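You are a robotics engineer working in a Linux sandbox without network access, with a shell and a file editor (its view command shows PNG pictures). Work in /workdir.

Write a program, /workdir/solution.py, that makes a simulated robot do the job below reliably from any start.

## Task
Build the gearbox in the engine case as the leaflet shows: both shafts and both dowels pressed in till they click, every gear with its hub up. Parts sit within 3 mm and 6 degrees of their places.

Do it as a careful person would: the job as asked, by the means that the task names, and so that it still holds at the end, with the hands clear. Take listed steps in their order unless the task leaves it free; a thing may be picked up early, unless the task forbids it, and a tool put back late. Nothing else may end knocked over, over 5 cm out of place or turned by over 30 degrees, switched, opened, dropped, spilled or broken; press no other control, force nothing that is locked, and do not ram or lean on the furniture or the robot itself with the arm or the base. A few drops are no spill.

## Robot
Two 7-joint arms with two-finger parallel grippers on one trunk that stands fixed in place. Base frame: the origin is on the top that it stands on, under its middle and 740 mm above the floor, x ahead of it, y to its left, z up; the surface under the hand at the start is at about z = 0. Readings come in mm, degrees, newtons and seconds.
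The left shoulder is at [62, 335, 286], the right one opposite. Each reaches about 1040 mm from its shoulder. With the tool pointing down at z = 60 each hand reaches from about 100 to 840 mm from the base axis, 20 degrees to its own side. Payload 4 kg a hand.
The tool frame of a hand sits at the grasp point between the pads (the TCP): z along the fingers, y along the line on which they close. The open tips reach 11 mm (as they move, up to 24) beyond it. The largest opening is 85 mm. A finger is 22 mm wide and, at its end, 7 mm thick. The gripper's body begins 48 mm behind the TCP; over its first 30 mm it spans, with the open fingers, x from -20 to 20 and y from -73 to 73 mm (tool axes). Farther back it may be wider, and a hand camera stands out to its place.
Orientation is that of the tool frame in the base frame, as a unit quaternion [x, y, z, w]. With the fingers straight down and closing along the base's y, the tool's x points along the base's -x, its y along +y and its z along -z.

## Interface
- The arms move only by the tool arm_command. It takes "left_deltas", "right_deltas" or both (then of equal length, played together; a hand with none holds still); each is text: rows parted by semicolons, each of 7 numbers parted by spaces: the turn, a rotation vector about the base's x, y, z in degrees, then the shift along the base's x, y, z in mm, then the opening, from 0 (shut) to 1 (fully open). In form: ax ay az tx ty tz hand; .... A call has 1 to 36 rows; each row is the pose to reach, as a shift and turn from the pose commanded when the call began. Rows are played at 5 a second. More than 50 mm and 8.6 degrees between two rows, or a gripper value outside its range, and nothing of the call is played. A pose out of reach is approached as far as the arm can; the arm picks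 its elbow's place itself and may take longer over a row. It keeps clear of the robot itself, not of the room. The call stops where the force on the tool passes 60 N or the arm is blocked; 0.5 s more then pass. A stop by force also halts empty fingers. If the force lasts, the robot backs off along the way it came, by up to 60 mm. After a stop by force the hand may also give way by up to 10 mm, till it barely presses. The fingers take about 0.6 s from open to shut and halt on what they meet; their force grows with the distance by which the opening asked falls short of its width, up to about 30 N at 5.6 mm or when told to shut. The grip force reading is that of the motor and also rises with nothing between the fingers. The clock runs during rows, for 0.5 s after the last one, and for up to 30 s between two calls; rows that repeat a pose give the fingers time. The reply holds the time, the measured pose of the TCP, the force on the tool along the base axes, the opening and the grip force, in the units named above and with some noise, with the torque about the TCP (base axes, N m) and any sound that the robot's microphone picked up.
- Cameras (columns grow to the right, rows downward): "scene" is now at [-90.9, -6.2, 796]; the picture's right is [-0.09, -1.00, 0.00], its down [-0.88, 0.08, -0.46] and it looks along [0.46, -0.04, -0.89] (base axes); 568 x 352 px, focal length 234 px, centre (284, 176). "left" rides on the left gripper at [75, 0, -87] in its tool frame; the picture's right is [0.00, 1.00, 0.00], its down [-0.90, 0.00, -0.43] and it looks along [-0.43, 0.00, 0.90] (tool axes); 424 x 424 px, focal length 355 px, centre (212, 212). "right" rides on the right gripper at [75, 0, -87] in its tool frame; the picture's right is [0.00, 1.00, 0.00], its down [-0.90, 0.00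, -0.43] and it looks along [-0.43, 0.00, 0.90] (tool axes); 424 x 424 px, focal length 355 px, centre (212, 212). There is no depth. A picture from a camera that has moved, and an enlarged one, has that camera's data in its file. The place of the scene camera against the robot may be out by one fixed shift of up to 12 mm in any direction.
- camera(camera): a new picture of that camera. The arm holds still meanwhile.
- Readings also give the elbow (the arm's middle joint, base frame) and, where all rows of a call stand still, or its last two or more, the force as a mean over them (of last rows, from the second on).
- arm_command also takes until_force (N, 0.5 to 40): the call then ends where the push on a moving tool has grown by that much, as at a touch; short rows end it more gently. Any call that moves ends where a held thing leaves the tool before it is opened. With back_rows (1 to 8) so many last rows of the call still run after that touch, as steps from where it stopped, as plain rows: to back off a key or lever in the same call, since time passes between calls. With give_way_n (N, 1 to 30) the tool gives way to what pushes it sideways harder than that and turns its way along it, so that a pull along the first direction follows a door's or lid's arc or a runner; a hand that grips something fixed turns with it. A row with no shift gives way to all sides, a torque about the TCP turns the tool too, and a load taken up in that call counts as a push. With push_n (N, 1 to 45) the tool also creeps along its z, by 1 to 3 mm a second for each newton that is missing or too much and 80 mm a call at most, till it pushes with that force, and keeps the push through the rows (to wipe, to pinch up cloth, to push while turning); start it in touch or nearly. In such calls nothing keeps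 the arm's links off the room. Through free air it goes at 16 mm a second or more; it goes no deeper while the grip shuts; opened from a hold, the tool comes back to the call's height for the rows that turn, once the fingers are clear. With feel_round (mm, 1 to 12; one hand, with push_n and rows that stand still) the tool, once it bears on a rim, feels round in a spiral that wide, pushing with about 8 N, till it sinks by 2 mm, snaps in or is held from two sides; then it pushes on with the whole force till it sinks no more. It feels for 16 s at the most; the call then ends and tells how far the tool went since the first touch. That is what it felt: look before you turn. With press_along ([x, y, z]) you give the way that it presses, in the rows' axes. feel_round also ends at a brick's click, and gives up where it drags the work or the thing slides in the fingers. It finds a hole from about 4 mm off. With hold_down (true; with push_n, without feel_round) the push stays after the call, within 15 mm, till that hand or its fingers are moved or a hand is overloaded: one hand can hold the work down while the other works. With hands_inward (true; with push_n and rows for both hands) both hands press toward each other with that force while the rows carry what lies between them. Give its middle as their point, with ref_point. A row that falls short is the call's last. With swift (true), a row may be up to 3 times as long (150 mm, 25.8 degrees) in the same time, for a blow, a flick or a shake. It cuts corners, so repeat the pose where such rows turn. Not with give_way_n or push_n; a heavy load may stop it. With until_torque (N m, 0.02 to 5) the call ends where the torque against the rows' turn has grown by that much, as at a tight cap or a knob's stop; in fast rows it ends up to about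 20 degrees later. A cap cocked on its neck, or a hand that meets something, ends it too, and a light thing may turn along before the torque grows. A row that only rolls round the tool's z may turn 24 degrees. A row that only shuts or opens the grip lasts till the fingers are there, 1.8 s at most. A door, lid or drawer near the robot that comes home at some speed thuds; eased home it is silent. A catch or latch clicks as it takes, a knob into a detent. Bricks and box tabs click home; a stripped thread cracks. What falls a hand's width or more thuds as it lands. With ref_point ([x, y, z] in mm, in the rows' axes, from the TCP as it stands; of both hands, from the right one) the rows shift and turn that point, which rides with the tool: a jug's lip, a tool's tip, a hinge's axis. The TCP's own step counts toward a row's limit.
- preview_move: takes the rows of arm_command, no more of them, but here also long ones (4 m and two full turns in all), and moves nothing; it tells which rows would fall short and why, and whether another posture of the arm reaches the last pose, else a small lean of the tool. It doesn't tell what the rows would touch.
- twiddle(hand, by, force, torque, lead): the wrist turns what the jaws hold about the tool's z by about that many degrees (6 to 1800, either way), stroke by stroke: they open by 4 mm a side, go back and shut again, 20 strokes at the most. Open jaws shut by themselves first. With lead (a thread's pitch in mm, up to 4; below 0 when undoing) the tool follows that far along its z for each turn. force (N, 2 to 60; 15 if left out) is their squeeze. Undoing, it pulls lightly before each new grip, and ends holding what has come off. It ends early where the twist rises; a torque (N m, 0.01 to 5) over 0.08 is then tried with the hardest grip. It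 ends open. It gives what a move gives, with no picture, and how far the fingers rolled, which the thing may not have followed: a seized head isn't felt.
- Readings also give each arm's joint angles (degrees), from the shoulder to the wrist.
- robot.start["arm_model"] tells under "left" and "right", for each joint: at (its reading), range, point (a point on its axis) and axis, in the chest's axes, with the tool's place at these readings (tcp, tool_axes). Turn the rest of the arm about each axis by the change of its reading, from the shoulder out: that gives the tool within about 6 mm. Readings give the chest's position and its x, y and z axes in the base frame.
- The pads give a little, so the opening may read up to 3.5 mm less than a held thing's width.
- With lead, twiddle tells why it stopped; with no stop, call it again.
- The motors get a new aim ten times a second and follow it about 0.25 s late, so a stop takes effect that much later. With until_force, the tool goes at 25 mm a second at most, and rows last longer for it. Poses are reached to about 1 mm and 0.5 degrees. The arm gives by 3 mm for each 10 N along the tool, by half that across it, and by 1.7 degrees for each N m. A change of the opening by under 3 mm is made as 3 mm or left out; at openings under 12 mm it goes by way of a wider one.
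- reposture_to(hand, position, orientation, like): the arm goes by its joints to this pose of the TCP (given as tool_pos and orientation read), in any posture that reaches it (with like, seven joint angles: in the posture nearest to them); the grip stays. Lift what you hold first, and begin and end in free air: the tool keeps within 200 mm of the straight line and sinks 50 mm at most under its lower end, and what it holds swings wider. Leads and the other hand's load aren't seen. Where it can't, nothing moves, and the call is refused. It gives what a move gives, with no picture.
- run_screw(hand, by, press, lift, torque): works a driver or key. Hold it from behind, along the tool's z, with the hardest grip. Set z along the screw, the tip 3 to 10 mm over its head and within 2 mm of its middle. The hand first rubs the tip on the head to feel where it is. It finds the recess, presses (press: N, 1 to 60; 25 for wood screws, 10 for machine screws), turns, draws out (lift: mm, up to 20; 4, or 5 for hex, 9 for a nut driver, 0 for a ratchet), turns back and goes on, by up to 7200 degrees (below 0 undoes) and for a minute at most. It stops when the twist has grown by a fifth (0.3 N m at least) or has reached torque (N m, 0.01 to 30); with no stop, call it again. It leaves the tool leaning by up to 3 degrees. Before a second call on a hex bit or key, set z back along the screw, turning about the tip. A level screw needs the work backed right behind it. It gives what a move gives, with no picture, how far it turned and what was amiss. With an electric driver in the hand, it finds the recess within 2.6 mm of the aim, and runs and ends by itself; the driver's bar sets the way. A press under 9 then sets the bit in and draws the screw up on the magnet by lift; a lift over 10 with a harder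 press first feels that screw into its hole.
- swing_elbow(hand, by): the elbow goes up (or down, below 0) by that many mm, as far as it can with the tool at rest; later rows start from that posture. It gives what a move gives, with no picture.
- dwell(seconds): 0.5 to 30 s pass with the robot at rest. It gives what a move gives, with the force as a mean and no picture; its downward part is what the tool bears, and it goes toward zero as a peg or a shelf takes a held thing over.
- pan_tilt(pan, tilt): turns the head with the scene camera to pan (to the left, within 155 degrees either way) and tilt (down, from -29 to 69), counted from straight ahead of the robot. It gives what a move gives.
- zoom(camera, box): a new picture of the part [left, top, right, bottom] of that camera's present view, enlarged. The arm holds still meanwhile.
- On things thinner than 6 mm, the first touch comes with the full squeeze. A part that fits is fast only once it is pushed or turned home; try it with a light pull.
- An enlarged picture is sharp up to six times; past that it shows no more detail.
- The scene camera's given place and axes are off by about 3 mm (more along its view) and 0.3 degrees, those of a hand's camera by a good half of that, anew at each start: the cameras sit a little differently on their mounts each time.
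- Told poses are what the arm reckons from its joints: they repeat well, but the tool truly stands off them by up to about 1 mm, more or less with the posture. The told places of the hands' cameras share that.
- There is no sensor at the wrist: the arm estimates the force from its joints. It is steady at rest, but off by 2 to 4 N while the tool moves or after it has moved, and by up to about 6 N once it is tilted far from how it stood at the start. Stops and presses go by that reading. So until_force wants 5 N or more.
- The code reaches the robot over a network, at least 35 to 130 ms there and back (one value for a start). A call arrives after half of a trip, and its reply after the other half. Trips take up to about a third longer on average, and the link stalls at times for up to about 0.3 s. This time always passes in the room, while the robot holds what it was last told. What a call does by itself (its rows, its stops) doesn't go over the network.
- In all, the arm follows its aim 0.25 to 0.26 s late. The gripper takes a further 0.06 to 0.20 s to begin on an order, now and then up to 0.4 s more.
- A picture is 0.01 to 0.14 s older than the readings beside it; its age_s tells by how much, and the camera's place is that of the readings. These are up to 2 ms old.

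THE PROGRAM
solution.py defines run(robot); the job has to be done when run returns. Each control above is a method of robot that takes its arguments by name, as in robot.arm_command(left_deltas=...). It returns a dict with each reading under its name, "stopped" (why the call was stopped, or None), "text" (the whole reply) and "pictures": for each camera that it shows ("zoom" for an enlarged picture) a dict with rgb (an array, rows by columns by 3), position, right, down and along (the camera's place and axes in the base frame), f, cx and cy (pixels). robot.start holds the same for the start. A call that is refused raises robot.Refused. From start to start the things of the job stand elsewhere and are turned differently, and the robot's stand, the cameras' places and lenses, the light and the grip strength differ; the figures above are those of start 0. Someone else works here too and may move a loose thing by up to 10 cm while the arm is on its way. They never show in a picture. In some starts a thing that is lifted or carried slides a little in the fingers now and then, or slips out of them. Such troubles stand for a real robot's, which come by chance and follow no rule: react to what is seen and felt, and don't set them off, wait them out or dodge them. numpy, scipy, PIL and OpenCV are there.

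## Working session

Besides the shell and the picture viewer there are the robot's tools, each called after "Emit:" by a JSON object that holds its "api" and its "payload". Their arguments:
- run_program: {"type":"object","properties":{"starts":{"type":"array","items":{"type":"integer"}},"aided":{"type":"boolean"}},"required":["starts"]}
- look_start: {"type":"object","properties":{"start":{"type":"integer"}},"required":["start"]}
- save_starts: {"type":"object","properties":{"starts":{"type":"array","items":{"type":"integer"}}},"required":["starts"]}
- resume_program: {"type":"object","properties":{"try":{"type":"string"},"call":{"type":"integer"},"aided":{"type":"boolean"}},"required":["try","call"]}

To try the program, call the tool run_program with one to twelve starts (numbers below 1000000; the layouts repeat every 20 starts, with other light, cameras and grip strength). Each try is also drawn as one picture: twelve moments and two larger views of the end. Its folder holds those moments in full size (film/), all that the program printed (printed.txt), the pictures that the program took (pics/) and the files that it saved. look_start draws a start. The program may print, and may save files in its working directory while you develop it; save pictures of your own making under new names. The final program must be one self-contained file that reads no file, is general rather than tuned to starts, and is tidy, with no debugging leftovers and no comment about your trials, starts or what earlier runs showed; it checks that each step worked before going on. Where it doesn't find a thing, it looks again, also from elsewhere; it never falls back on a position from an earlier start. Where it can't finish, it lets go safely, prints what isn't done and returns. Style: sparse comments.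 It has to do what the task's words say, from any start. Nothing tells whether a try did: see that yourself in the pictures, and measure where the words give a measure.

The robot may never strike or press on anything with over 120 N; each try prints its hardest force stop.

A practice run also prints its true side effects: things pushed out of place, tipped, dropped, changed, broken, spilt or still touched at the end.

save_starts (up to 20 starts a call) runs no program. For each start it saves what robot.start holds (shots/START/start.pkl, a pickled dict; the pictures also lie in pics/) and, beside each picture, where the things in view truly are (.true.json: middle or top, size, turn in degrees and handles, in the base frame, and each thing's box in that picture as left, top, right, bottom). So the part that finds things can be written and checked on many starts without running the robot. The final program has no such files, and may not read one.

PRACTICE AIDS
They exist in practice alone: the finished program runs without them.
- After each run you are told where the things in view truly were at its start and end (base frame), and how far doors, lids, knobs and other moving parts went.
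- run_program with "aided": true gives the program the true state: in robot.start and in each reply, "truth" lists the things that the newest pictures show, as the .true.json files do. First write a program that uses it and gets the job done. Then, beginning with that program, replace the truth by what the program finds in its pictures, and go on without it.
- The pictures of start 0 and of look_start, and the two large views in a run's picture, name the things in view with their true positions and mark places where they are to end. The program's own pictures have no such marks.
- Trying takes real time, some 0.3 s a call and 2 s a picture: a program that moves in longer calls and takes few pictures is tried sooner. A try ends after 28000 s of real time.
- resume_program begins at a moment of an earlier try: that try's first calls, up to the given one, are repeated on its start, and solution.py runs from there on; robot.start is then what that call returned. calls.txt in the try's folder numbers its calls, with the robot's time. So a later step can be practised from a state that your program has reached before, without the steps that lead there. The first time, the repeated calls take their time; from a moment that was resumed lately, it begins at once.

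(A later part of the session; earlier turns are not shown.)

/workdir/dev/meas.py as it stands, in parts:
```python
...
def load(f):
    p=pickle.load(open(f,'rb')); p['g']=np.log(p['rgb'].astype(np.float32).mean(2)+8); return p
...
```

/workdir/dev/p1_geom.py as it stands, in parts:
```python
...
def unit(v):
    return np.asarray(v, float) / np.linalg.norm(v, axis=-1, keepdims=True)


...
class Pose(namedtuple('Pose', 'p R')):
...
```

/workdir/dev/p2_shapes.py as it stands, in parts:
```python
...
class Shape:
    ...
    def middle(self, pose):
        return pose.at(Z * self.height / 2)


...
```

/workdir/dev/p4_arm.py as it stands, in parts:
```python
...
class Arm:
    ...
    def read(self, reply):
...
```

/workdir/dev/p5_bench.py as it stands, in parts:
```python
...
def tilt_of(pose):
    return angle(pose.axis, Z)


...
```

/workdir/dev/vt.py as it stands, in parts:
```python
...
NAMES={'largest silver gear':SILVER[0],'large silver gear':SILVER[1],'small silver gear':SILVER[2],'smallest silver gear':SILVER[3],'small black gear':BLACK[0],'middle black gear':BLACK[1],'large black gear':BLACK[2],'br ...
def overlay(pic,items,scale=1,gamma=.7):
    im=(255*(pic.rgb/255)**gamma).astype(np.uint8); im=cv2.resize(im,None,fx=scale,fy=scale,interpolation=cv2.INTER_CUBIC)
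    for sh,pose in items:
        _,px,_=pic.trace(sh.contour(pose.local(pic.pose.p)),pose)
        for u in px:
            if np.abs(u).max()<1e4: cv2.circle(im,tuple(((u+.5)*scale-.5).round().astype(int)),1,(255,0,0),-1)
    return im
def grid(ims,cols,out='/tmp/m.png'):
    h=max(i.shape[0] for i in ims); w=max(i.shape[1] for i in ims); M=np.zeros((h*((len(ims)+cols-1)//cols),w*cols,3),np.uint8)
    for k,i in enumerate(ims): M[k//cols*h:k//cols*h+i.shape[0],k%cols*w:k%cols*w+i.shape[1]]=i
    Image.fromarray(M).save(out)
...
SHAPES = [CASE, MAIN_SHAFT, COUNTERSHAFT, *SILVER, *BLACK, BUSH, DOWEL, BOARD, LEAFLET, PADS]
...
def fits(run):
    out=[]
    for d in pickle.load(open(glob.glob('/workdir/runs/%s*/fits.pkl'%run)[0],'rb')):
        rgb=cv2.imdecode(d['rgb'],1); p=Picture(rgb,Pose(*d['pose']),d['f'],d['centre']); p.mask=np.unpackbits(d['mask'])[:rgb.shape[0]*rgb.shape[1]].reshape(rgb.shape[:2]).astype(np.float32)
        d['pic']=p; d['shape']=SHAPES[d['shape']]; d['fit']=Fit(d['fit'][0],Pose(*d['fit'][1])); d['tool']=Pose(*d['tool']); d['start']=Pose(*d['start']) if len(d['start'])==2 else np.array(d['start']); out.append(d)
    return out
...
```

```bash
cd /workdir && cat dev/trace.py dev/drops.py dev/sub.py dev/vt.py mk.sh lg.sh an.sh slips.sh; cat /tmp/c6.py; ls runs | tail -30; nproc; free -g
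```

```text
# ======================= development tracer =======================
import pickle, time, traceback, os
from PIL import Image
np.set_printoptions(suppress=True, precision=1, linewidth=220)
_LOG = open('log.txt', 'w'); _S = dict(n=0, depth=0, t=0, pic=0, truth=[], troubles=[])
def _log(*a): print('%3d %5.1f' % (_S['n'], _S['t']), ' ' * _S['depth'], *a, file=_LOG, flush=True)
class _Robot:
    def __init__(s, r): s.r = r; s.start = r.start; s.Refused = r.Refused
    def __getattr__(s, name):
        f = getattr(s.r, name)
        def call(**k):
            try: r = f(**k)
            except Exception as e: _log('REFUSED', name, str(e)[:300]); raise
            _S['n'] += 1; _S['t'] = r.get('time_s', _S['t'])
            if r.get('truth') and r.get('pictures'): _S['truth'] = r['truth']
            side = k.get('hand') or ('left' if 'left_deltas' in k else 'right' if 'right_deltas' in k else None)
            extra = [l[:200] for l in r['text'].split('\n') if not l.startswith(('left', 'right', 'chest', 'head pan', 'time_s', 'stops so far', 'picture', 'truth', 'zoom'))]
            extra = [l.replace('the force on the tool changed by as much as was asked', 'FORCE').split('; the commanded')[0] for l in extra]
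            if side:
                opts = {a: b for a, b in k.items() if a not in ('left_deltas', 'right_deltas', 'hand', 'position', 'orientation', 'like')}
                R = Rotation.from_quat(r[side + '_orientation']).as_matrix()
                _log('.', name[:3], side[0], opts or '', np.array(r[side + '_tool_pos']), 'az%.0f t%.1f' % (bearing(R[:, 1]) + 90, angle(R[:, 2], -Z)), 'F', np.array(r[side + '_ft_force']), 'w', r[side + '_width'], extra or '')
            return r
        return call
def _overlay(pic, shape, pose, tag):
    im = (255 * (pic.rgb / 255) ** .7).astype(np.uint8); im[pic.mask < .5, 2] = 140
    _, px, _ = pic.trace(shape.contour(pose.local(pic.pose.p)), pose)
    for u in px:
        if np.abs(u).max() < 1e4: cv2.circle(im, tuple(u.round().astype(int).tolist()), 0 + (im.shape[1] > 600), (255, 0, 0), -1)
    Image.fromarray(im).save('o%03d_%s.jpg' % (_S['n'], tag), quality=88)
def _true(part, seat=False):
    name = 'hollow dowel' if part.shape is DOWEL else part.name
    ts = [t for t in _S['truth'] if t['name'] == name]
    pose = _JOB.bench.case @ part.seat if seat else _JOB.bench.pose_of(part)
    if not ts or not pose: return ''
    m = part.shape.middle(pose); t = min(ts, key=lambda t: np.linalg.norm(m - t['centre']))
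    return 'TRUE %s t%s err %s' % (t['centre'], t.get('tilt'), m - t['centre'])
_PICS = []
def _wrapfit(name):
    f = globals()[name]
    def g(picture, shape, *a, **k):
        outer = not _S['pic']; _S['pic'] += 1
        try: fit = f(picture, shape, *a, **k)
        finally: _S['pic'] -= 1
        if outer and _S.get('in') not in ('survey', 'search', None) and not (name == 'refine' and _S['in'] == 'check_hold'):
            m = shape.middle(fit.pose); d = m - (shape.middle(a[0]) if isinstance(a[0], Pose) else a[0])
            _log('~', name, '%.2f' % fit.score, m, 'moved', d, 'tilt %.1f' % tilt_of(fit.pose))
            _overlay(picture, shape, fit.pose, _S['in'])
            _PICS.append(dict(n=_S['n'], where=_S['in'], fn=name, rgb=cv2.imencode('.png', picture.rgb.astype(np.uint8))[1], mask=np.packbits(picture.mask > .5), pose=tuple(picture.pose), f=picture.f, centre=picture.centre,
                              shape=[i for i, s in enumerate(SHAPES) if s is shape][0], start=tuple(a[0]), fit=(fit.score, tuple(fit.pose)), truth=_S['truth'], tool=tuple(_JOB.arm.pose), side=_JOB.arm.side))
        return fit
    globals()[name] = g
SHAPES = [CASE, MAIN_SHAFT, COUNTERSHAFT, *SILVER, *BLACK, BUSH, DOWEL, BOARD, LEAFLET, PADS]
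for _n in ('find', 'polish', 'refine'): _wrapfit(_n)
def _dump():
    t = lambda p: p and tuple(p); b = _JOB.bench
    pickle.dump(dict(board=t(b.board), case=t(b.case), leaflet=t(b.leaflet), parts=[(t(p.pose), p.fitted) for p in b.parts], active=_JOB.arms.index(_JOB.arm), truth=_S['truth'],
        arms=[dict(pose=t(a.pose), aim=t(a.aim), joints=a.joints, width=a.width, opening=a.opening, hold=t(a.hold), load=a.load and b.parts.index(a.load)) for a in _JOB.arms]), open('state%03d.pkl' % _S['n'], 'wb'))
def _wrap(name):
    f = getattr(Job, name)
    def g(self, *a, **k):
        part = a[0] if a and isinstance(a[0], Part) else None
        _log('>', name, part.name if part else ''); _S['depth'] += 1; old = _S.get('in'); _S['in'] = name
        try:
            r = f(self, *a, **k)
            part = part or (self.arm.load if name == 'check_hold' else None)
            if name == 'survey':
                for p in self.bench.loose(): _log('  ', p.name, p.pose and (p.shape.middle(p.pose), round(tilt_of(p.pose))))
                _log('   case', self.bench.case.p, 'scene', self.scene_error, 'lens', [a.lens.pose.p for a in self.arms])
            if name in ('spot', 'check_hold', 'seen_seated'): _log('=', r, _true(part, name == 'seen_seated'))
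            if name == 'approach': _log('= grasp %.1f' % r.cost, r.arm.side, r.pose.p, 'w %.0f open %.0f' % (r.width, r.opening))
            if name == 'plan_release': _log('=', r[0], '%.1f' % r[1].cost, r[1].pose.p, 'open %.0f' % r[1].opening)
            return r
        except Trouble as e:
            if not getattr(e, 'seen', 0): e.seen = 1; _log('TROUBLE', e); _dump(); _S['troubles'].append('%d:%s' % (_S['n'], str(e).replace('the ', '')[:45]))
            if len(_S['troubles']) > MAX_TROUBLES or len({t.split(':')[1] for t in _S['troubles'][-3:]} | {len(_S['troubles']) > 2}) == 2 and len(_S['troubles']) > 2 and 'slip' not in _S['troubles'][-1]: raise SystemError('too many troubles')
            raise
        finally: _S['depth'] -= 1; _S['in'] = old
    setattr(Job, name, g)
MAX_TROUBLES = 7
for _n, _f in list(vars(Job).items()):
    if callable(_f) and _n not in ('__init__', 'space', 'over', 'depth', 'use', 'build', 'mosaic', 'let_go', 'persist', 'clicked'): _wrap(_n)
_mosaic = Job.mosaic
def _m(self):
    p = _mosaic(self); pickle.dump(dict(rgb=p.rgb.astype(np.uint8), pose=tuple(p.pose), f=p.f, centre=p.centre), open('mosaic%03d.pkl' % _S['n'], 'wb')); return p
Job.mosaic = _m
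_init = Job.__init__
def _i(self, robot):
    global _JOB
    _JOB = self; _init(self, robot)
Job.__init__ = _i
_run = run
def run(robot):
    t0 = time.time()
    try: _run(_Robot(robot))
    except Exception: _log(traceback.format_exc()); print(traceback.format_exc().strip().split('\n')[-1][:100])
    pickle.dump(_PICS, open('fits.pkl', 'wb'))
    print('fitted %d, %d calls, sim %.0f s, real %.0f s' % (sum(p.fitted for p in _JOB.bench.parts), _S['n'], _S['t'], time.time() - t0), _S['troubles'])

# ======================= deliberate drops (development only) =======================
MAX_TROUBLES = 25
_put, _dropped = Job.put, set()
def _dropping(self, part, *a):
    global _RNG
    if '_RNG' not in globals(): _RNG = np.random.default_rng(int(abs(self.arms[0].lens.pose.p.sum()) * 1e4) + SEED)
    chance = DROP_CHANCE[type(part.shape).__name__ if part.shape is not DOWEL else 'Dowel']
    first = part.name not in _dropped
    if first and not (part.shape is DOWEL and _RNG.random() < .3): _dropped.add(part.name)
    if first and _RNG.random() < chance:
        arm, b = self.arm, self.bench; space = self.space()
        for _ in range(60):
            p = b.case.at([_RNG.uniform(-125, 85), _RNG.uniform(-60, 55), 0]) if _RNG.random() < IN_CASE else b.board.at([_RNG.uniform(-330, 330), _RNG.uniform(-140, 140), 0])
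            pitch = _RNG.choice([0, 0, 15, -15]) if _RNG.random() > FLIP else _RNG.choice([60, -60])
            R = tool_axes(_RNG.uniform(0, 360), pitch)
            pose = self.over(Pose(p - R @ part.shape.middle(arm.hold), R), _RNG.uniform(70, 150))
            if space.posture(pose) is not None and space.roomy(pose, 12): break
        else: return _put(self, part, *a)
        self.travel(pose); arm.grip(arm.width + 15); arm.play([arm.aim] * 3)
        part.pose, part.lost_at = None, np.r_[pose.p[:2], 16]
        _log('DROPPED', part.name, b.case.local(pose.p), 'TROUBLE the %s slipped out' % part.name); _S['troubles'].append('%d:drop %s' % (_S['n'], part.name[:14]))
        raise Slipped('dropped')
    return _put(self, part, *a)
Job.put = _dropping
import glob
def sub(old, new, count=1):
    hits=[(f,open(f).read()) for f in sorted(glob.glob('/workdir/dev/p[1-9]_*.py'))+['/workdir/dev/trace.py']]
    hits=[(f,s) for f,s in hits if old in s]
    assert sum(s.count(old) for f,s in hits)==count,(old,[(f,s.count(old)) for f,s in hits])
    for f,s in hits: open(f,'w').write(s.replace(old,new))
def between(a, b, new):
    hits=[(f,open(f).read()) for f in sorted(glob.glob('/workdir/dev/p[1-9]_*.py'))]
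    hits=[(f,s) for f,s in hits if a in s]; assert len(hits)==1 and hits[0][1].count(a)==1,(a,[f for f,s in hits])
    f,s=hits[0]; i=s.index(a); j=s.index(b,i+1) if b else len(s); open(f,'w').write(s[:i]+new+s[j:])
import sys,glob,pickle,time
src=''.join(open('/workdir/dev/'+f).read() for f in sorted(__import__('os').listdir('/workdir/dev')) if f[0]=='p' and f[1].isdigit())
exec(compile(src,'lib','exec'))
from PIL import Image
np.set_printoptions(suppress=True,precision=2,linewidth=200)
NAMES={'largest silver gear':SILVER[0],'large silver gear':SILVER[1],'small silver gear':SILVER[2],'smallest silver gear':SILVER[3],'small black gear':BLACK[0],'middle black gear':BLACK[1],'large black gear':BLACK[2],'bronze bush':BUSH,'hollow dowel':DOWEL,'black main shaft':MAIN_SHAFT,'silver countershaft':COUNTERSHAFT}
def overlay(pic,items,scale=1,gamma=.7):
    im=(255*(pic.rgb/255)**gamma).astype(np.uint8); im=cv2.resize(im,None,fx=scale,fy=scale,interpolation=cv2.INTER_CUBIC)
    for sh,pose in items:
        _,px,_=pic.trace(sh.contour(pose.local(pic.pose.p)),pose)
        for u in px:
            if np.abs(u).max()<1e4: cv2.circle(im,tuple(((u+.5)*scale-.5).round().astype(int)),1,(255,0,0),-1)
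    return im
def grid(ims,cols,out='/tmp/m.png'):
    h=max(i.shape[0] for i in ims); w=max(i.shape[1] for i in ims); M=np.zeros((h*((len(ims)+cols-1)//cols),w*cols,3),np.uint8)
    for k,i in enumerate(ims): M[k//cols*h:k//cols*h+i.shape[0],k%cols*w:k%cols*w+i.shape[1]]=i
    Image.fromarray(M).save(out)
import json
def truth(start,extra=()):
    T=list(extra)
    for f in glob.glob('/workdir/shots/%d/pics/*.true.json'%(start%20)):
        d=json.load(open(f)); T+=d if isinstance(d,list) else d.get('things',[])
    out=[]
    for t in T:
        if not any(o['name']==t['name'] and np.linalg.norm(np.subtract(o['centre'],t['centre']))<5 for o in out): out.append(t)
    return out
def surveys():
    for f in sorted(glob.glob('/workdir/runs/*_start*/survey.pkl')):
        c=pickle.load(open(f,'rb')); n=int(f.split('start')[1].split('/')[0]); yield n,Picture.of(c),truth(n,c.get('truth',()))
SHAPES = [CASE, MAIN_SHAFT, COUNTERSHAFT, *SILVER, *BLACK, BUSH, DOWEL, BOARD, LEAFLET, PADS]
class Fake:
    def __init__(s,n): s.start=pickle.load(open('/workdir/shots/%d/start.pkl'%n,'rb'))
def fits(run):
    out=[]
    for d in pickle.load(open(glob.glob('/workdir/runs/%s*/fits.pkl'%run)[0],'rb')):
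        rgb=cv2.imdecode(d['rgb'],1); p=Picture(rgb,Pose(*d['pose']),d['f'],d['centre']); p.mask=np.unpackbits(d['mask'])[:rgb.shape[0]*rgb.shape[1]].reshape(rgb.shape[:2]).astype(np.float32)
        d['pic']=p; d['shape']=SHAPES[d['shape']]; d['fit']=Fit(d['fit'][0],Pose(*d['fit'][1])); d['tool']=Pose(*d['tool']); d['start']=Pose(*d['start']) if len(d['start'])==2 else np.array(d['start']); out.append(d)
    return out
def state(run,n):
    d=glob.glob('/workdir/runs/%s*'%run)[0]; s=pickle.load(open(d+'/state%03d.pkl'%n,'rb')); P=lambda t: t and Pose(*t)
    job=Job(Fake(int(d.split('start')[1])%20)); b=job.bench; b.board,b.case,b.leaflet=P(s['board']),P(s['case']),P(s['leaflet'])
    for p,(pose,f) in zip(b.parts,s['parts']): p.pose,p.fitted=P(pose),f
    for a,v in zip(job.arms,s['arms']):
        a.pose,a.aim,a.hold,a.joints,a.width,a.opening=P(v['pose']),P(v['aim']),P(v['hold']),v['joints'],v['width'],v['opening']; a.load=None if v['load'] is None else b.parts[v['load']]
    job.arm=job.arms[s['active']]; job.truth=s['truth']; return job
def mosaic(run,n):
    c=pickle.load(open(glob.glob('/workdir/runs/%s*'%run)[0]+'/mosaic%03d.pkl'%n,'rb')); return Picture(c['rgb'],Pose(*c['pose']),c['f'],c['centre'])
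#!/bin/bash
# mk.sh [clean | drops 'SETTINGS']: builds solution.py from the parts (with the tracer unless "clean")
cd /workdir; cat dev/p[1-9]_*.py > solution.py; [ "$1" = clean ] || cat dev/trace.py >> solution.py
[ "$1" = drops ] && { cat dev/drops.py; echo "$2"; } >> solution.py
python3 -m py_compile solution.py
#!/bin/bash
# lg.sh RUNGLOB FROM TO : log lines for calls FROM..TO without the bookkeeping lines
cat /workdir/runs/$1*/log.txt | awk -v a=$2 -v b=$3 '$1+0>=a && $1+0<=b' | grep -v -E "> (travel|plan_release|approach|find_case|check_hold|spot|take|put|park|hover_over|seated|seen_seated)|^ *(File|return|r = f|~|\^|raise|self\.|During|Trace)" | sed -E 's/ +/ /g; s/\(right hand\)|\(left hand\)//; s/until_force/uf/; s/stopped in row/row/' | cut -c1-${4:-200}
#!/bin/bash
# an.sh RUN : large forces, stops and case positions in a log
cat /workdir/runs/$1*/log.txt | python3 -c "
import sys,re
last=None
for l in sys.stdin:
    m=re.search(r'F \[\s*(\S+)\s+(\S+)\s+(\S+?)\s*\]',l); big=m and max(abs(float(v)) for v in m.groups())>9 and 'snap' not in l
    c=re.search(r'~ refine \S+ \[\s*(\S+)\s+(\S+)\s+(\S+?)\s*\] moved \[\s*(\S+)\s+(\S+)',l); mv=c and max(abs(float(c[4])),abs(float(c[5])))>3
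    if big or mv or 'TROUBLE' in l or 'stopped' in l and 'FORCE' not in l or 'REFUSED' in l or 'thud' in l or 'feel_round' in l or '> press_home' in l or '> search' in l: print(re.sub(' +',' ',l.rstrip())[:${2:-150}])
"
#!/bin/bash
# slips.sh RUNGLOB : where parts slipped and landed
python3 - "$1" <<'P'
import glob,re,sys
for f in sorted(glob.glob('/workdir/runs/%s*/log.txt'%sys.argv[1])):
    L=open(f).read().split('\n')
    for i,l in enumerate(L):
        m=re.search(r'TROUBLE the (.*) slipped',l)
        if not m: continue
        prev=[x for x in L[:i] if ' . ' in x and ' F [' in x]
        g=lambda x: re.sub(r'\s+',' ',re.search(r'\. (\w+ \w).*?(\[.*?\] az\S+ t\S+)',x).expand(r'\1 \2'))
        land=next((re.sub(r'\s+',' ',x.split(m[1])[1]) for x in L[i+1:] if re.match(r'\s*\d+\s+\S+\s+'+m[1]+r' (\(|None)',x)),'')
        true=next((re.search(r'TRUE (.*?) err',x)[1] for x in L[i+1:] if 'TRUE' in x),'')
        print(f.split('/')[-2],l.split()[0],m[1],'|',g(prev[-1]),'thud' in prev[-1],'|',land.replace('array',''),true)
P
exec(open('/workdir/dev/vt.py').read())
ims=[]
for run,n,c in (('024_start55',-1,(289,300,38)),('024_start50',-1,(325,170,41)),('024_start52',-1,(284,-10,45)),('024_start54',-1,(363,55,47)),('024_start49',-1,(282,10,32)),('024_start48',-1,(264,44,45)),('024_start46',-1,(275,-4,113))):
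    n=int(sorted(glob.glob('/workdir/runs/%s/mosaic*.pkl'%run))[n][-7:-4]); p=mosaic(run,n); c=np.array(c,float)
    v=p.warped(c,unit(c-p.pose.p),2.2,80); ims.append(overlay(v,[]))
grid(ims,4)
021_start6
021_start7
021_start9
022_start10
022_start11
022_start13
022_start14
022_start15
022_start16
022_start17
022_start18
022_start19
023_start11
023_start13
023_start15
023_start17
023_start19
023_start40
023_start41
023_start42
023_start44
023_start45
024_start46
024_start47
024_start48
024_start49
024_start50
024_start52
024_start54
024_start55
2
               total        used        free      shared  buff/cache   available
Mem:               3           0           3           0           0           3
Swap:              0           0           0
```

```bash
cd /workdir && grep -n "TROUBLE" runs/024_start46/log.txt | head; ./lg.sh 024_start46 85 125 190
```

```text
221:114 217.9     TROUBLE the large silver gear is not at its seat
326:180 532.8    TROUBLE the large silver gear cannot be found
421:242 819.8    TROUBLE the large silver gear cannot be found
516:304 1113.2    TROUBLE the large silver gear cannot be found
548:    if len(_S['troubles']) > MAX_TROUBLES or len({t.split(':')[1] for t in _S['troubles'][-3:]} | {len(_S['troubles']) > 2}) == 2 and len(_S['troubles']) > 2 and 'slip' not in _S['troubles'][-1]: raise SystemError('too many troubles')
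 85 170.8 . rep r [ 149.9 -475.3 279.8] az-20 t0.2 F [2. 0.8 1.1] w 72.5 
 86 171.8 . arm r [ 150.1 -475.3 279.7] az-20 t0.2 F [2. 0.8 1. ] w 72.5 
 87 175.4 . rep l [181.5 454.3 248. ] az62 t0.3 F [-0.2 0.9 -1.7] w 85.3 
 88 178.9 . rep l [205.3 423.8 218.5] az105 t0.1 F [-0.1 3.5 -0.6] w 85.3 
 89 179.8 . arm l [205.2 423.8 218.4] az105 t0.1 F [-0.1 3.6 -0.6] w 85.3 
 90 179.8 ~ find 0.95 [200. 437.5 7.1] moved [-1.1 -0.4 -1.2] tilt 0.3
 90 179.8 ~ refine 0.94 [199.9 437.7 8. ] moved [ 0. -0. -0.] tilt 0.0
 90 179.8 = True TRUE [200.0, 437.0, 8.0] t0 err [-0.1 0.7 -0. ]
 91 185.2 . rep l [194.7 458. 71.4] az105 t39.9 F [2.6 1.7 0.1] w 85.3 
 92 186.3 . arm l [194.7 458. 71.4] az105 t39.9 F [1.5 2. 0.8] w 66.4 
 92 186.3 = grasp 12.3 left [197.8 445.5 23.8] w 52 open 66
 93 187.7 . arm l [194.8 457.7 39.2] az105 t40.0 F [ 0.7 -0.7 0.9] w 66.4 
 94 187.7 ~ polish 0.85 [200.3 436.4 8. ] moved [ 0.4 -1.3 -0. ] tilt 0.0
 95 189.6 . arm l {'uf': 8} [198.1 443.7 23.8] az105 t40.0 F [ 1.7 0.3 -0.2] w 66.4 
 96 190.9 . arm l [198. 444.1 23.9] az105 t39.9 F [ 1.9 1.1 -0.3] w 51.2 
 97 192.7 . arm l [198.3 444. 64. ] az105 t39.9 F [ 1.2 1. -2.7] w 51.2 
 97 192.7 = fit 0.0 [277.1 -11.1 76.2] open 63
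 98 194.0 . arm l [198.1 444.2 110. ] az105 t39.9 F [ 0.5 -0.1 -2.7] w 51.2 
 99 197.7 . rep l [335.7 318.9 147.9] az14 t21.0 F [-1.5 2.1 -3.7] w 51.2 
100 201.2 . rep l [270.8 11.1 243.2] az-75 t0.2 F [ 0.3 1.2 -4.4] w 51.2 
101 202.2 . arm l [271.2 10.9 242.9] az-75 t0.2 F [ 0.1 1.5 -4.5] w 51.2 
102 202.2 ~ refine 0.79 [275.1 37. 25.9] moved [ 0.2 -1.4 -1.4] tilt 0.0
103 204.9 . rep l [277.5 -11.4 169.4] az-75 t40.1 F [-1.4 3.8 -2.8] w 51.2 
104 205.9 . arm l [277.5 -11.2 169.6] az-75 t40.0 F [-1.4 3.9 -2.8] w 51.2 
105 205.9 ~ polish 0.72 [ 3.7 -0. 18.3] moved [-0.4 -0. 0.9] tilt 139.8
105 205.9 = None TRUE [276.0, -4.0, 154.0] t0 err [-0.8 1.4 -0.7]
105 205.9 = fit 0.0 [277.3 -13.4 75.2] open 63
105 205.9 > slide_on large silver gear
106 207.1 . arm l [277.4 -13.4 160.2] az-75 t40.0 F [-1.2 2.3 -3.1] w 51.2 
107 209.8 . arm l {'uf': 8} [277.2 -12.1 128.2] az-75 t40.4 F [-0.5 5.5 -2.1] w 50.8 ['row 11 : FORCE']
108 211.1 . arm l [277.2 -13. 128.2] az-75 t40.4 F [-0.3 3.6 -3.5] w 63.2 
109 212.5 . arm l [277.2 -13.1 168.5] az-75 t40.2 F [-0.5 0.1 -4.1] w 63.2 
110 212.5 ~ polish -0.02 [274.2 -4.7 58.9] moved [-0.8 0. -0. ] tilt 0.3
110 212.5 = False TRUE [275.0, -4.0, 113.0] t7 err [ 0.1 -0.7 -54.1]
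111 217.0 . rep l [260. -5.1 260.7] az-0 t0.1 F [ 0.6 2.5 -2.8] w 63.2 
112 217.9 . arm l [260. -5.1 260.5] az-0 t0.2 F [ 0.7 2.4 -2.7] w 63.2 
113 217.9 ~ refine 0.85 [275.7 37.9 26.4] moved [0.6 0.9 0.5] tilt 0.0
114 217.9 ~ polish -0.00 [275.6 -4.5 59.6] moved [-0.1 -0.7 0.2] tilt 2.0
114 217.9 = False TRUE [275.0, -4.0, 113.0] t7 err [ 0.7 0.2 -53.6]
114 217.9 TROUBLE the large silver gear is not at its seat
114 217.9 > recover large silver gear
115 219.4 . arm l [260. -5.1 260.5] az0 t0.2 F [ 0.9 2.4 -2.7] w 73.3 
116 219.4 ~ polish -0.03 [275.6 -4.2 59.4] moved [-0.1 -0.3 -0. ] tilt 1.2
116 219.4 = False TRUE [275.0, -4.0, 113.0] t7 err [ 0.7 0.2 -53.6]
117 220.6 . arm l [261. -4.2 261.5] az0 t0.2 F [-0.6 2.1 -3. ] w 73.3 
118 220.6 ~ refine 0.84 [275.5 37.8 26.5] moved [-0.2 -0.1 0.1] tilt 0.0
119 220.6 ~ polish 0.01 [275.4 -4.6 59.1] moved [-0.2 -0.6 -0.4] tilt 2.0
119 220.6 = False TRUE [275.0, -4.0, 113.0] t7 err [ 0.6 0.1 -53.5]
119 220.6 > survey 
120 224.2 . rep l [339.7 328.3 286.3] az10 t0.3 F [ 0.5 0.6 -1.5] w 73.3 
121 227.9 . rep l [149.8 475. 280.5] az20 t0.3 F [ 1.8 1.2 -1. ] w 73.3 
122 228.9 . arm l [150. 475.1 280.4] az20 t0.3 F [ 1.7 1.3 -1.1] w 73.3 
```

```bash
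cd /workdir && ./lg.sh 024_start48 20 60 190; echo; grep -n TROUBLE runs/024_start47/log.txt | head
```

```text
 20 50.4 . rep r [ 260.2 -319.8 200.3] az0 t0.2 F [ 0.4 -0.3 1.1] w 85.1 
 21 53.5 . rep r [ 340.3 -164.5 232. ] az75 t0.2 F [0.1 0.7 0.5] w 85.1 
 22 56.6 . rep r [292.9 47.7 242.2] az150 t0.2 F [-0.2 1.3 1.1] w 85.1 
 23 57.6 . arm r [293.1 47.4 242.3] az150 t0.2 F [-0.2 1.1 0.8] w 85.1 
 24 57.6 ~ refine 0.22 [279. 35.3 25.9] moved [-1.4 0.4 -1. ] tilt 0.0
 25 57.6 ~ refine 0.86 [273.7 39. 27. ] moved [ 0.6 0.5 -0. ] tilt 0.0
 25 57.6 ~ refine 0.87 [273.8 39. 26.4] moved [ 0.1 -0. -0.5] tilt 0.0
 25 57.6 > search 
 25 57.6 black main shaft (array([ 388.1, -129.8, 71. ]), 0)
 25 57.6 silver countershaft (array([ 387.2, -189.5, 71.1]), 1)
 25 57.6 largest silver gear (array([124.7, 190.9, 8.2]), 0)
 25 57.6 large silver gear (array([421.2, 381. , 20.5]), 1)
 25 57.6 small black gear (array([416.6, 128.3, 20.1]), 0)
 25 57.6 small silver gear (array([354.9, 265.3, 20.3]), 1)
 25 57.6 middle black gear (array([ 204.5, -197.1, 20.1]), 0)
 25 57.6 smallest silver gear (array([218. , 396.4, 20.5]), 1)
 25 57.6 large black gear (array([ 307.6, -173.4, 20.2]), 1)
 25 57.6 bronze bush (array([ 269.7, -247.3, 18.2]), 4)
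 25 57.6 first dowel (array([293.1, -96. , 17.6]), 93)
 25 57.6 second dowel (array([ 270.7, -120.2, 17.4]), 92)
 25 57.6 case [273.8 39. 14. ] scene [-1.8 4.7 -9.6] lens [array([ 76.1, 0. , -85.7]), array([ 75.4, 0.2, -88.8])]
 25 57.6 > advance black main shaft
 26 62.2 . arm r [ 388.3 -130.5 184.3] az105 t0.1 F [-1. 0.9 -0.3] w 50.3 
 27 62.2 ~ find 0.86 [ 389.5 -128.7 72.6] moved [1.4 1.1 1.6] tilt 0.1
 27 62.2 ~ refine 0.86 [ 389.8 -129.3 71. ] moved [ 0.1 -0.1 0. ] tilt 0.0
 27 62.2 = True TRUE [390.0, -130.0, 71.0] t0 err [-0.2 0.7 0. ]
 28 65.5 . arm r [ 389.4 -129.8 184.7] az105 t0.2 F [-1.1 0.5 -0.8] w 30.3 
 28 65.5 = grasp 3.3 right [ 389.8 -129.3 84.5] w 16 open 30
 29 67.4 . arm r [ 389.8 -129.6 104.7] az105 t0.2 F [ 0.8 -0.3 0.3] w 30.0 
 30 67.4 ~ polish 0.84 [ 389.7 -129.6 71.1] moved [-0. -0.2 0.1] tilt 0.1
 31 69.1 . arm r {'uf': 8} [ 389.2 -129.7 84.2] az105 t0.2 F [0.5 0.6 0.8] w 30.3 
 32 70.5 . arm r [ 389.6 -129.7 84.3] az105 t0.2 F [0.3 0.2 1. ] w 16.6 
 33 72.3 . arm r [ 389.4 -129.8 124.8] az105 t0.2 F [ 1.1 1. -1.8] w 16.6 
 33 72.3 = fit 0.0 [273.8 38.9 88.2] open 29
 34 74.5 . arm r [273.4 39.2 135.5] az135 t0.1 F [ 0.3 0.6 -1.1] w 16.6 
 35 74.5 ~ refine 0.88 [274.5 39. 27.2] moved [0.8 0. 0.2] tilt 0.0
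 36 74.5 ~ polish 0.25 [ 0.1 -0.3 15.7] moved [ 0. -0.3 2.5] tilt 179.8
 36 74.5 ~ polish 0.27 [ 0.1 -0.5 14.1] moved [ 0. -0.4 1.7] tilt 179.8
 36 74.5 = None TRUE [279.0, 34.0, 96.0] t19 err [-5.7 5.2 26.3]
 36 74.5 = fit 0.0 [274.6 39. 88.4] open 29
 36 74.5 > press_in black main shaft
 37 76.4 . arm r [273.3 43.2 113.1] az135 t0.2 F [-3.9 3.2 15. ] w 16.6 
 37 76.4 TROUBLE the right arm did not arrive: None
 37 76.4 > recover black main shaft
 37 76.4 > survey 
 38 77.7 . arm r [274.5 38.9 150.3] az135 t0.1 F [-0.1 0.2 -2.3] w 16.6 
 39 81.2 . rep r [ 366.1 -325.2 243.2] az58 t0.2 F [-0.6 1. -2.1] w 16.6 
 40 84.5 . rep r [ 149.7 -475.2 280. ] az-20 t0.2 F [-0.4 0.9 -2.7] w 16.6 
 41 85.4 . arm r [ 150. -475.2 280. ] az-20 t0.2 F [-0.4 0.8 -2.6] w 16.6 
 48 86.5 > search 
 48 86.5 black main shaft (array([ 150.1, -475.3, 266.8]), 0)
 48 86.5 silver countershaft (array([ 387.2, -189.5, 71.1]), 1)
 48 86.5 largest silver gear (array([124.7, 190.9, 8.2]), 0)
 48 86.5 large silver gear (array([421.2, 381. , 20.5]), 1)
 48 86.5 small black gear (array([416.6, 128.3, 20.1]), 0)
 48 86.5 small silver gear (array([354.9, 265.3, 20.3]), 1)
 48 86.5 middle black gear (array([ 204.5, -197.1, 20.1]), 0)
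 48 86.5 smallest silver gear (array([218. , 396.4, 20.5]), 1)
 48 86.5 large black gear (array([ 307.6, -173.4, 20.2]), 1)
 48 86.5 bronze bush (array([ 269.7, -247.3, 18.2]), 4)
 48 86.5 first dowel (array([293.1, -96. , 17.6]), 93)
 48 86.5 second dowel (array([ 270.7, -120.2, 17.4]), 92)
 48 86.5 case [273.8 39. 14. ] scene [-1.8 4.7 -9.6] lens [array([ 76.1, 0. , -85.7]), array([ 75.4, 0.2, -88.8])]
 48 86.5 > advance black main shaft
 48 86.5 = fit 0.0 [273.7 39. 88.2] open 29
 49 92.9 . rep r [ 366.1 -325.1 242.9] az-18 t0.1 F [-0.7 1.3 -2.1] w 16.6 
 50 96.5 . rep r [273.6 38.9 149.4] az-15 t0.1 F [-0.2 0.4 -2.5] w 16.6 
 51 97.5 . arm r [273.9 39.3 135.7] az-15 t0.1 F [ 0.5 0.3 -1.7] w 16.6 
 52 97.5 ~ refine 0.89 [274.8 38.4 27.3] moved [ 1. -0.5 0.3] tilt 0.0
 53 97.5 ~ polish 0.16 [ 0.1 0.2 15.2] moved [-0. 0.2 2. ] tilt 179.8
 53 97.5 ~ polish 0.29 [0.1 0.4 8.6] moved [-0. 0.4 -0.2] tilt 179.8
 53 97.5 = None TRUE [266.0, 42.0, 98.0] t26 err [ 8. -2.7 24.5]
 53 97.5 = fit 0.0 [274.7 38.5 88.5] open 29
 53 97.5 > press_in black main shaft
 54 99.2 . arm r [275. 38.8 106.8] az-15 t0.4 F [0.7 0.2 3.6] w 16.6 
 55 102.3 . arm r {'uf': 8} [275.1 38.4 87. ] az-15 t0.2 F [-0.1 2. 0.4] w 16.6 
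 56 104.1 . arm r {'uf': 30} [276.4 38.3 79.8] az-15 t0.2 F [3.4 0.7 2.2] w 16.6 
 57 104.8 . arm r [276.1 38.3 79.9] az-15 t0.2 F [4.1 0.7 0.4] w 16.6 
 58 106.4 . arm r [276. 38.3 80.1] az-15 t0.3 F [ 0.3 1.3 -0.2] w 29.2 
 59 108.4 . arm r [274.6 38.4 190.9] az-15 t0.2 F [-0.2 0.2 0.3] w 29.2 
 59 108.4 > press_home black main shaft
 60 109.4 . arm r [274.6 38.8 180.1] az-15 t0.2 F [ 0. 0.1 -0.4] w 29.2 

306:150 262.0      TROUBLE no free way for the right arm
312:151 263.7      TROUBLE no free way for the right arm
318:152 265.1      TROUBLE no free way for the right arm
360:    if len(_S['troubles']) > MAX_TROUBLES or len({t.split(':')[1] for t in _S['troubles'][-3:]} | {len(_S['troubles']) > 2}) == 2 and len(_S['troubles']) > 2 and 'slip' not in _S['troubles'][-1]: raise SystemError('too many troubles')
```

```bash
cd /workdir && cat > /tmp/d1.py <<'E'
exec(open('/workdir/dev/vt.py').read())
import collections
rows=collections.defaultdict(list)
inv={id(v):k for k,v in NAMES.items()}
for d in sorted(glob.glob('/workdir/runs/02[1-4]_start*')):
    try: raw=pickle.load(open(d+'/fits.pkl','rb'))
    except Exception as e: continue
    for r in raw:
        sh=SHAPES[r['shape']]
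        if not isinstance(sh,Gear) or r['where'] not in('check_hold','take','spot') or r['fit'][0]<.5 or r['fn']=='find': continue
        tool=Pose(*r['tool']); fit=Pose(*r['fit'][1]); st=Pose(*r['start']); cam=Pose(*r['pose'])
        if r['where']=='check_hold': fit,st,cam=tool@fit,tool@st,tool@cam
        ts=[t for t in r['truth'] if t['name']==inv[id(sh)]]
        if not ts or (ts[0].get('tilt') or 0)>3: continue
        t=np.array(ts[0]['centre']); 
        if np.linalg.norm(sh.middle(fit)-t)>5: continue
        ax=unit(tool.R[:,0]*[1,1,0]); ay=np.cross(Z,ax); B=np.array([ax,ay,Z])
        pitch=np.degrees(np.arcsin(tool.R[2,0]))
        rows[r['where'],int(round(pitch/10)*10)].append(np.r_[B@(sh.middle(st)-t),B@(sh.middle(fit)-t),tilt_of(fit),r['fit'][0]])
for k in sorted(rows):
    a=np.array(rows[k]); print(k,len(a),'prior',a[:,:3].mean(0),a[:,:3].std(0),'fit',a[:,3:6].mean(0),a[:,3:6].std(0),a[:,6:].mean(0))
E
python3 /tmp/d1.py; ./slips.sh 02 | cut -c1-170 | grep -v "^024" | head -60
```

```text
('check_hold', -60) 1 prior [ 0.23 -0.13  0.39] [0. 0. 0.] fit [-1.06 -0.13  1.1 ] [0. 0. 0.] [5.99 0.55]
('check_hold', -50) 1 prior [-3.4   0.03 -0.72] [0. 0. 0.] fit [-1.05 -0.03 -1.05] [0. 0. 0.] [5.15 0.77]
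('check_hold', -40) 7 prior [ 0.19  0.1  -0.21] [1.2  0.33 0.54] fit [-0.89  0.12 -0.56] [0.75 0.31 0.47] [0.6  0.61]
('check_hold', -30) 6 prior [0.25 0.15 0.12] [1.06 0.3  0.22] fit [-0.59  0.14 -0.31] [0.8  0.3  0.35] [0.36 0.72]
('check_hold', -20) 11 prior [ 0.09  0.09 -0.07] [0.5  0.44 0.32] fit [-0.62  0.09 -0.45] [0.46 0.39 0.51] [0.25 0.75]
('check_hold', -10) 19 prior [-0.17 -0.09  0.02] [0.96 0.34 0.97] fit [-0.25 -0.09 -0.25] [0.47 0.35 0.39] [0.42 0.72]
('check_hold', 0) 123 prior [-0.09 -0.02 -0.09] [0.53 0.47 0.42] fit [-0.28 -0.01 -0.33] [0.5  0.47 0.48] [0.3  0.71]
('check_hold', 10) 7 prior [-0.06  0.13 -0.28] [0.38 0.35 0.42] fit [-0.15  0.11 -0.28] [0.3  0.35 0.42] [0.46 0.68]
('check_hold', 20) 3 prior [-0.53 -0.73 -0.03] [0.32 0.38 0.32] fit [-0.6  -0.66  0.05] [0.17 0.4  0.19] [0.94 0.67]
('check_hold', 30) 1 prior [0.14 0.1  0.15] [0. 0. 0.] fit [ 0.23 -0.01 -0.68] [0. 0. 0.] [0.14 0.81]
('spot', -20) 2 prior [0.08 0.09 0.  ] [0.55 0.18 0.  ] fit [ 0.12  0.08 -0.  ] [0.59 0.18 0.  ] [0.   0.79]
('spot', -10) 14 prior [ 0.19 -0.04  0.  ] [0.44 0.27 0.  ] fit [ 0.22 -0.03 -0.  ] [0.46 0.27 0.  ] [0.   0.82]
('spot', 0) 124 prior [ 0.02 -0.01 -0.02] [0.49 0.51 0.13] fit [ 0.04 -0.01 -0.02] [0.49 0.51 0.13] [0.   0.86]
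('spot', 10) 2 prior [-0.01 -0.01  0.  ] [0.16 0.03 0.  ] fit [-0.01  0.01 -0.  ] [0.16 0.04 0.  ] [0.  0.8]
('spot', 30) 1 prior [-0.2  0.3  0. ] [0. 0. 0.] fit [-0.22  0.2  -0.  ] [0. 0. 0.] [0.   0.73]
('take', -40) 2 prior [ 0.46 -0.23 -0.  ] [0.23 0.12 0.  ] fit [ 0.03 -0.1  -0.06] [0.67 0.08 0.01] [0.03 0.83]
('take', -30) 2 prior [-0.56  0.08 -0.  ] [0.53 0.17 0.  ] fit [-0.08  0.32 -0.03] [0.99 0.42 0.03] [0.02 0.82]
('take', -20) 2 prior [ 0.12  0.08 -0.  ] [0.59 0.18 0.  ] fit [ 0.11  0.11 -0.03] [0.45 0.17 0.02] [0.02 0.8 ]
('take', -10) 14 prior [ 0.22 -0.03 -0.  ] [0.46 0.27 0.  ] fit [ 0.17 -0.04 -0.01] [0.44 0.2  0.02] [0.01 0.82]
('take', 0) 119 prior [ 0.04 -0.01 -0.02] [0.48 0.52 0.13] fit [ 0.03 -0.06 -0.03] [0.43 0.47 0.12] [0.01 0.85]
('take', 10) 2 prior [-0.01  0.01 -0.  ] [0.16 0.04 0.  ] fit [ 0.04 -0.04 -0.01] [0.15 0.07 0.  ] [0.01 0.82]
('take', 30) 1 prior [-0.22  0.2  -0.  ] [0. 0. 0.] fit [-0.26 -0.06 -0.03] [0. 0. 0.] [0.01 0.84]
020_start4 175 smallest silver gear | rep r [209. 170. 161.4] az174 t0.3 True |  (([190.3, 170.8, 8. ]), 0) [192.0, 172.0, 8.0] t0
020_start4 223 large black gear | arm l [ 194.7 -107.4 68.7] az181 t16.9 False |  (([ 198.6, -106.6, 13.4]), 15) [199.0, -105.0, 14.0] t17
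020_start8 129 small silver gear | arm l [355.8 264.6 75. ] az-45 t0.1 False |  (([353.6, 264.8, 20.2]), 0) [355.0, 265.0, 20.0] t0
020_start8 151 small silver gear | arm l [354.6 265.1 170.8] az0 t0.3 False |  (([351.6, 259.6, 20.1]), 0) [353.0, 260.0, 20.0] t0
020_start8 173 small silver gear | arm l [353. 259.7 164.4] az0 t0.5 False |  (([350.9, 259.5, 20.1]), 0) [352.0, 260.0, 20.0] t0
021_start7 268 first dowel | arm r [340.7 148.5 90.8] az30 t0.2 False |  (([341.7, 146.1, 23.2]), 3) [341.0, 149.0, 23.0] t0
021_start7 318 second dowel | rep l [381.1 108.4 61.7] az38 t28.6 False |  (([370.2, 105.5, 17.4]), 92) [370.0, 109.0, 17.0] t90
022_start14 126 small silver gear | arm r [456.1 117.9 74.5] az60 t0.1 False |  (([457.3, 116.8, 20.3]), 1) [456.0, 118.0, 20.0] t0
022_start14 337 first dowel | rep r [329.7 98.3 106.9] az-64 t0.3 False |  (([339. , 110.8, 23.2]), 2) [338.0, 112.0, 23.0] t180
022_start18 94 large silver gear | rep r [305.7 -28.2 167.2] az78 t0.4 True |  (([318.6, -16. , 31. ]), 11) [312.0, -16.0, 45.0] t8
023_start17 173 smallest silver gear | arm r [241.9 217.5 76.1] az90 t0.1 False |  (([238.8, 215.8, 20.3]), 1) [239.0, 216.0, 20.0] t0
023_start17 306 second dowel | rep r [361.4 234. 154.5] az49 t43.2 True |  (([376.7, 240.6, 17.1]), 89) [377.0, 241.0, 17.0] t90
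023_start40 189 large black gear | rep l [ 287.8 -168. 169.9] az62 t16.5 True |  (([ 287.1, -182.1, 21.3]), 3) [287.0, -181.0, 21.0] t4
023_start40 276 first dowel | rep r [379.9 166.4 94.2] az33 t0.1 False |  (([374. , 161.6, 17.2]), 91) [375.0, 163.0, 17.0] t90
023_start40 299 first dowel | arm r [376.6 113.6 64.6] az-12 t25.2 False |  (([374.1, 129.6, 17.1]), 90) [375.0, 131.0, 17.0] t90
023_start41 148 middle black gear | arm l [ 186.6 -325.2 129.5] az15 t10.0 False |  (([ 185.7, -326.9, 8.2]), 1) [186.0, -327.0, 8.0] t0
023_start42 69 largest silver gear | arm r [236.5 307.4 72.3] az60 t0.0 False |  (([234.7, 307.6, 20.2]), 0) [237.0, 309.0, 20.0] t0
023_start42 118 large silver gear | rep l [323.4 402.3 169.3] az98 t15.5 True |  (([309.1, 399.4, 20.2]), 0) [312.0, 401.0, 20.0] t0
023_start42 139 large silver gear | arm l [312.9 400.1 146. ] az-30 t10.1 False |  (([308.6, 398.2, 20.1]), 0) [311.0, 399.0, 20.0] t0
023_start42 159 large silver gear | arm l [312.6 399.3 146.9] az0 t9.8 False |  (([309.6, 398.1, 20.2]), 0) [312.0, 399.0, 20.0] t0
023_start44 254 first dowel | rep l [317.8 138.4 141.2] az51 t40.0 True |  (([297.2, 112.4, 17.7]), 94) [297.0, 113.0, 17.0] t90
023_start45 93 large silver gear | rep l [333.8 11.2 171.4] az-85 t0.1 True |  (([350.1, 17.8, 39.6]), 52) [350.0, 20.0, 39.0] t51
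023_start45 200 smallest silver gear | arm r [152.8 213.7 71.5] az-13 t16.0 False |  (([159.4, 213.4, 15.6]), 26) [159.0, 214.0, 15.0] t26
023_start45 223 smallest silver gear | arm r [153.7 214.5 150.5] az180 t5.0 False |  (([159.2, 212.4, 15.7]), 26) [159.0, 212.0, 16.0] t27
```

```bash
cd /workdir && cat > /tmp/d2.py <<'E'
exec(open('/workdir/dev/vt.py').read())
ims=[]
for run,ns in (('024_start46',(94,105)),('024_start48',(36,53))):
    seen=set()
    for d in fits(run):
        if d['n'] in ns and d['n'] not in seen:
            seen.add(d['n']); ims.append(overlay(d['pic'],[]))
grid(ims,4)
E
python3 /tmp/d2.py; python3 /tmp/c6.py 2>/dev/null && cp /tmp/m.png /tmp/m2.png; python3 /tmp/d2.py
```

```text
(no output)
```

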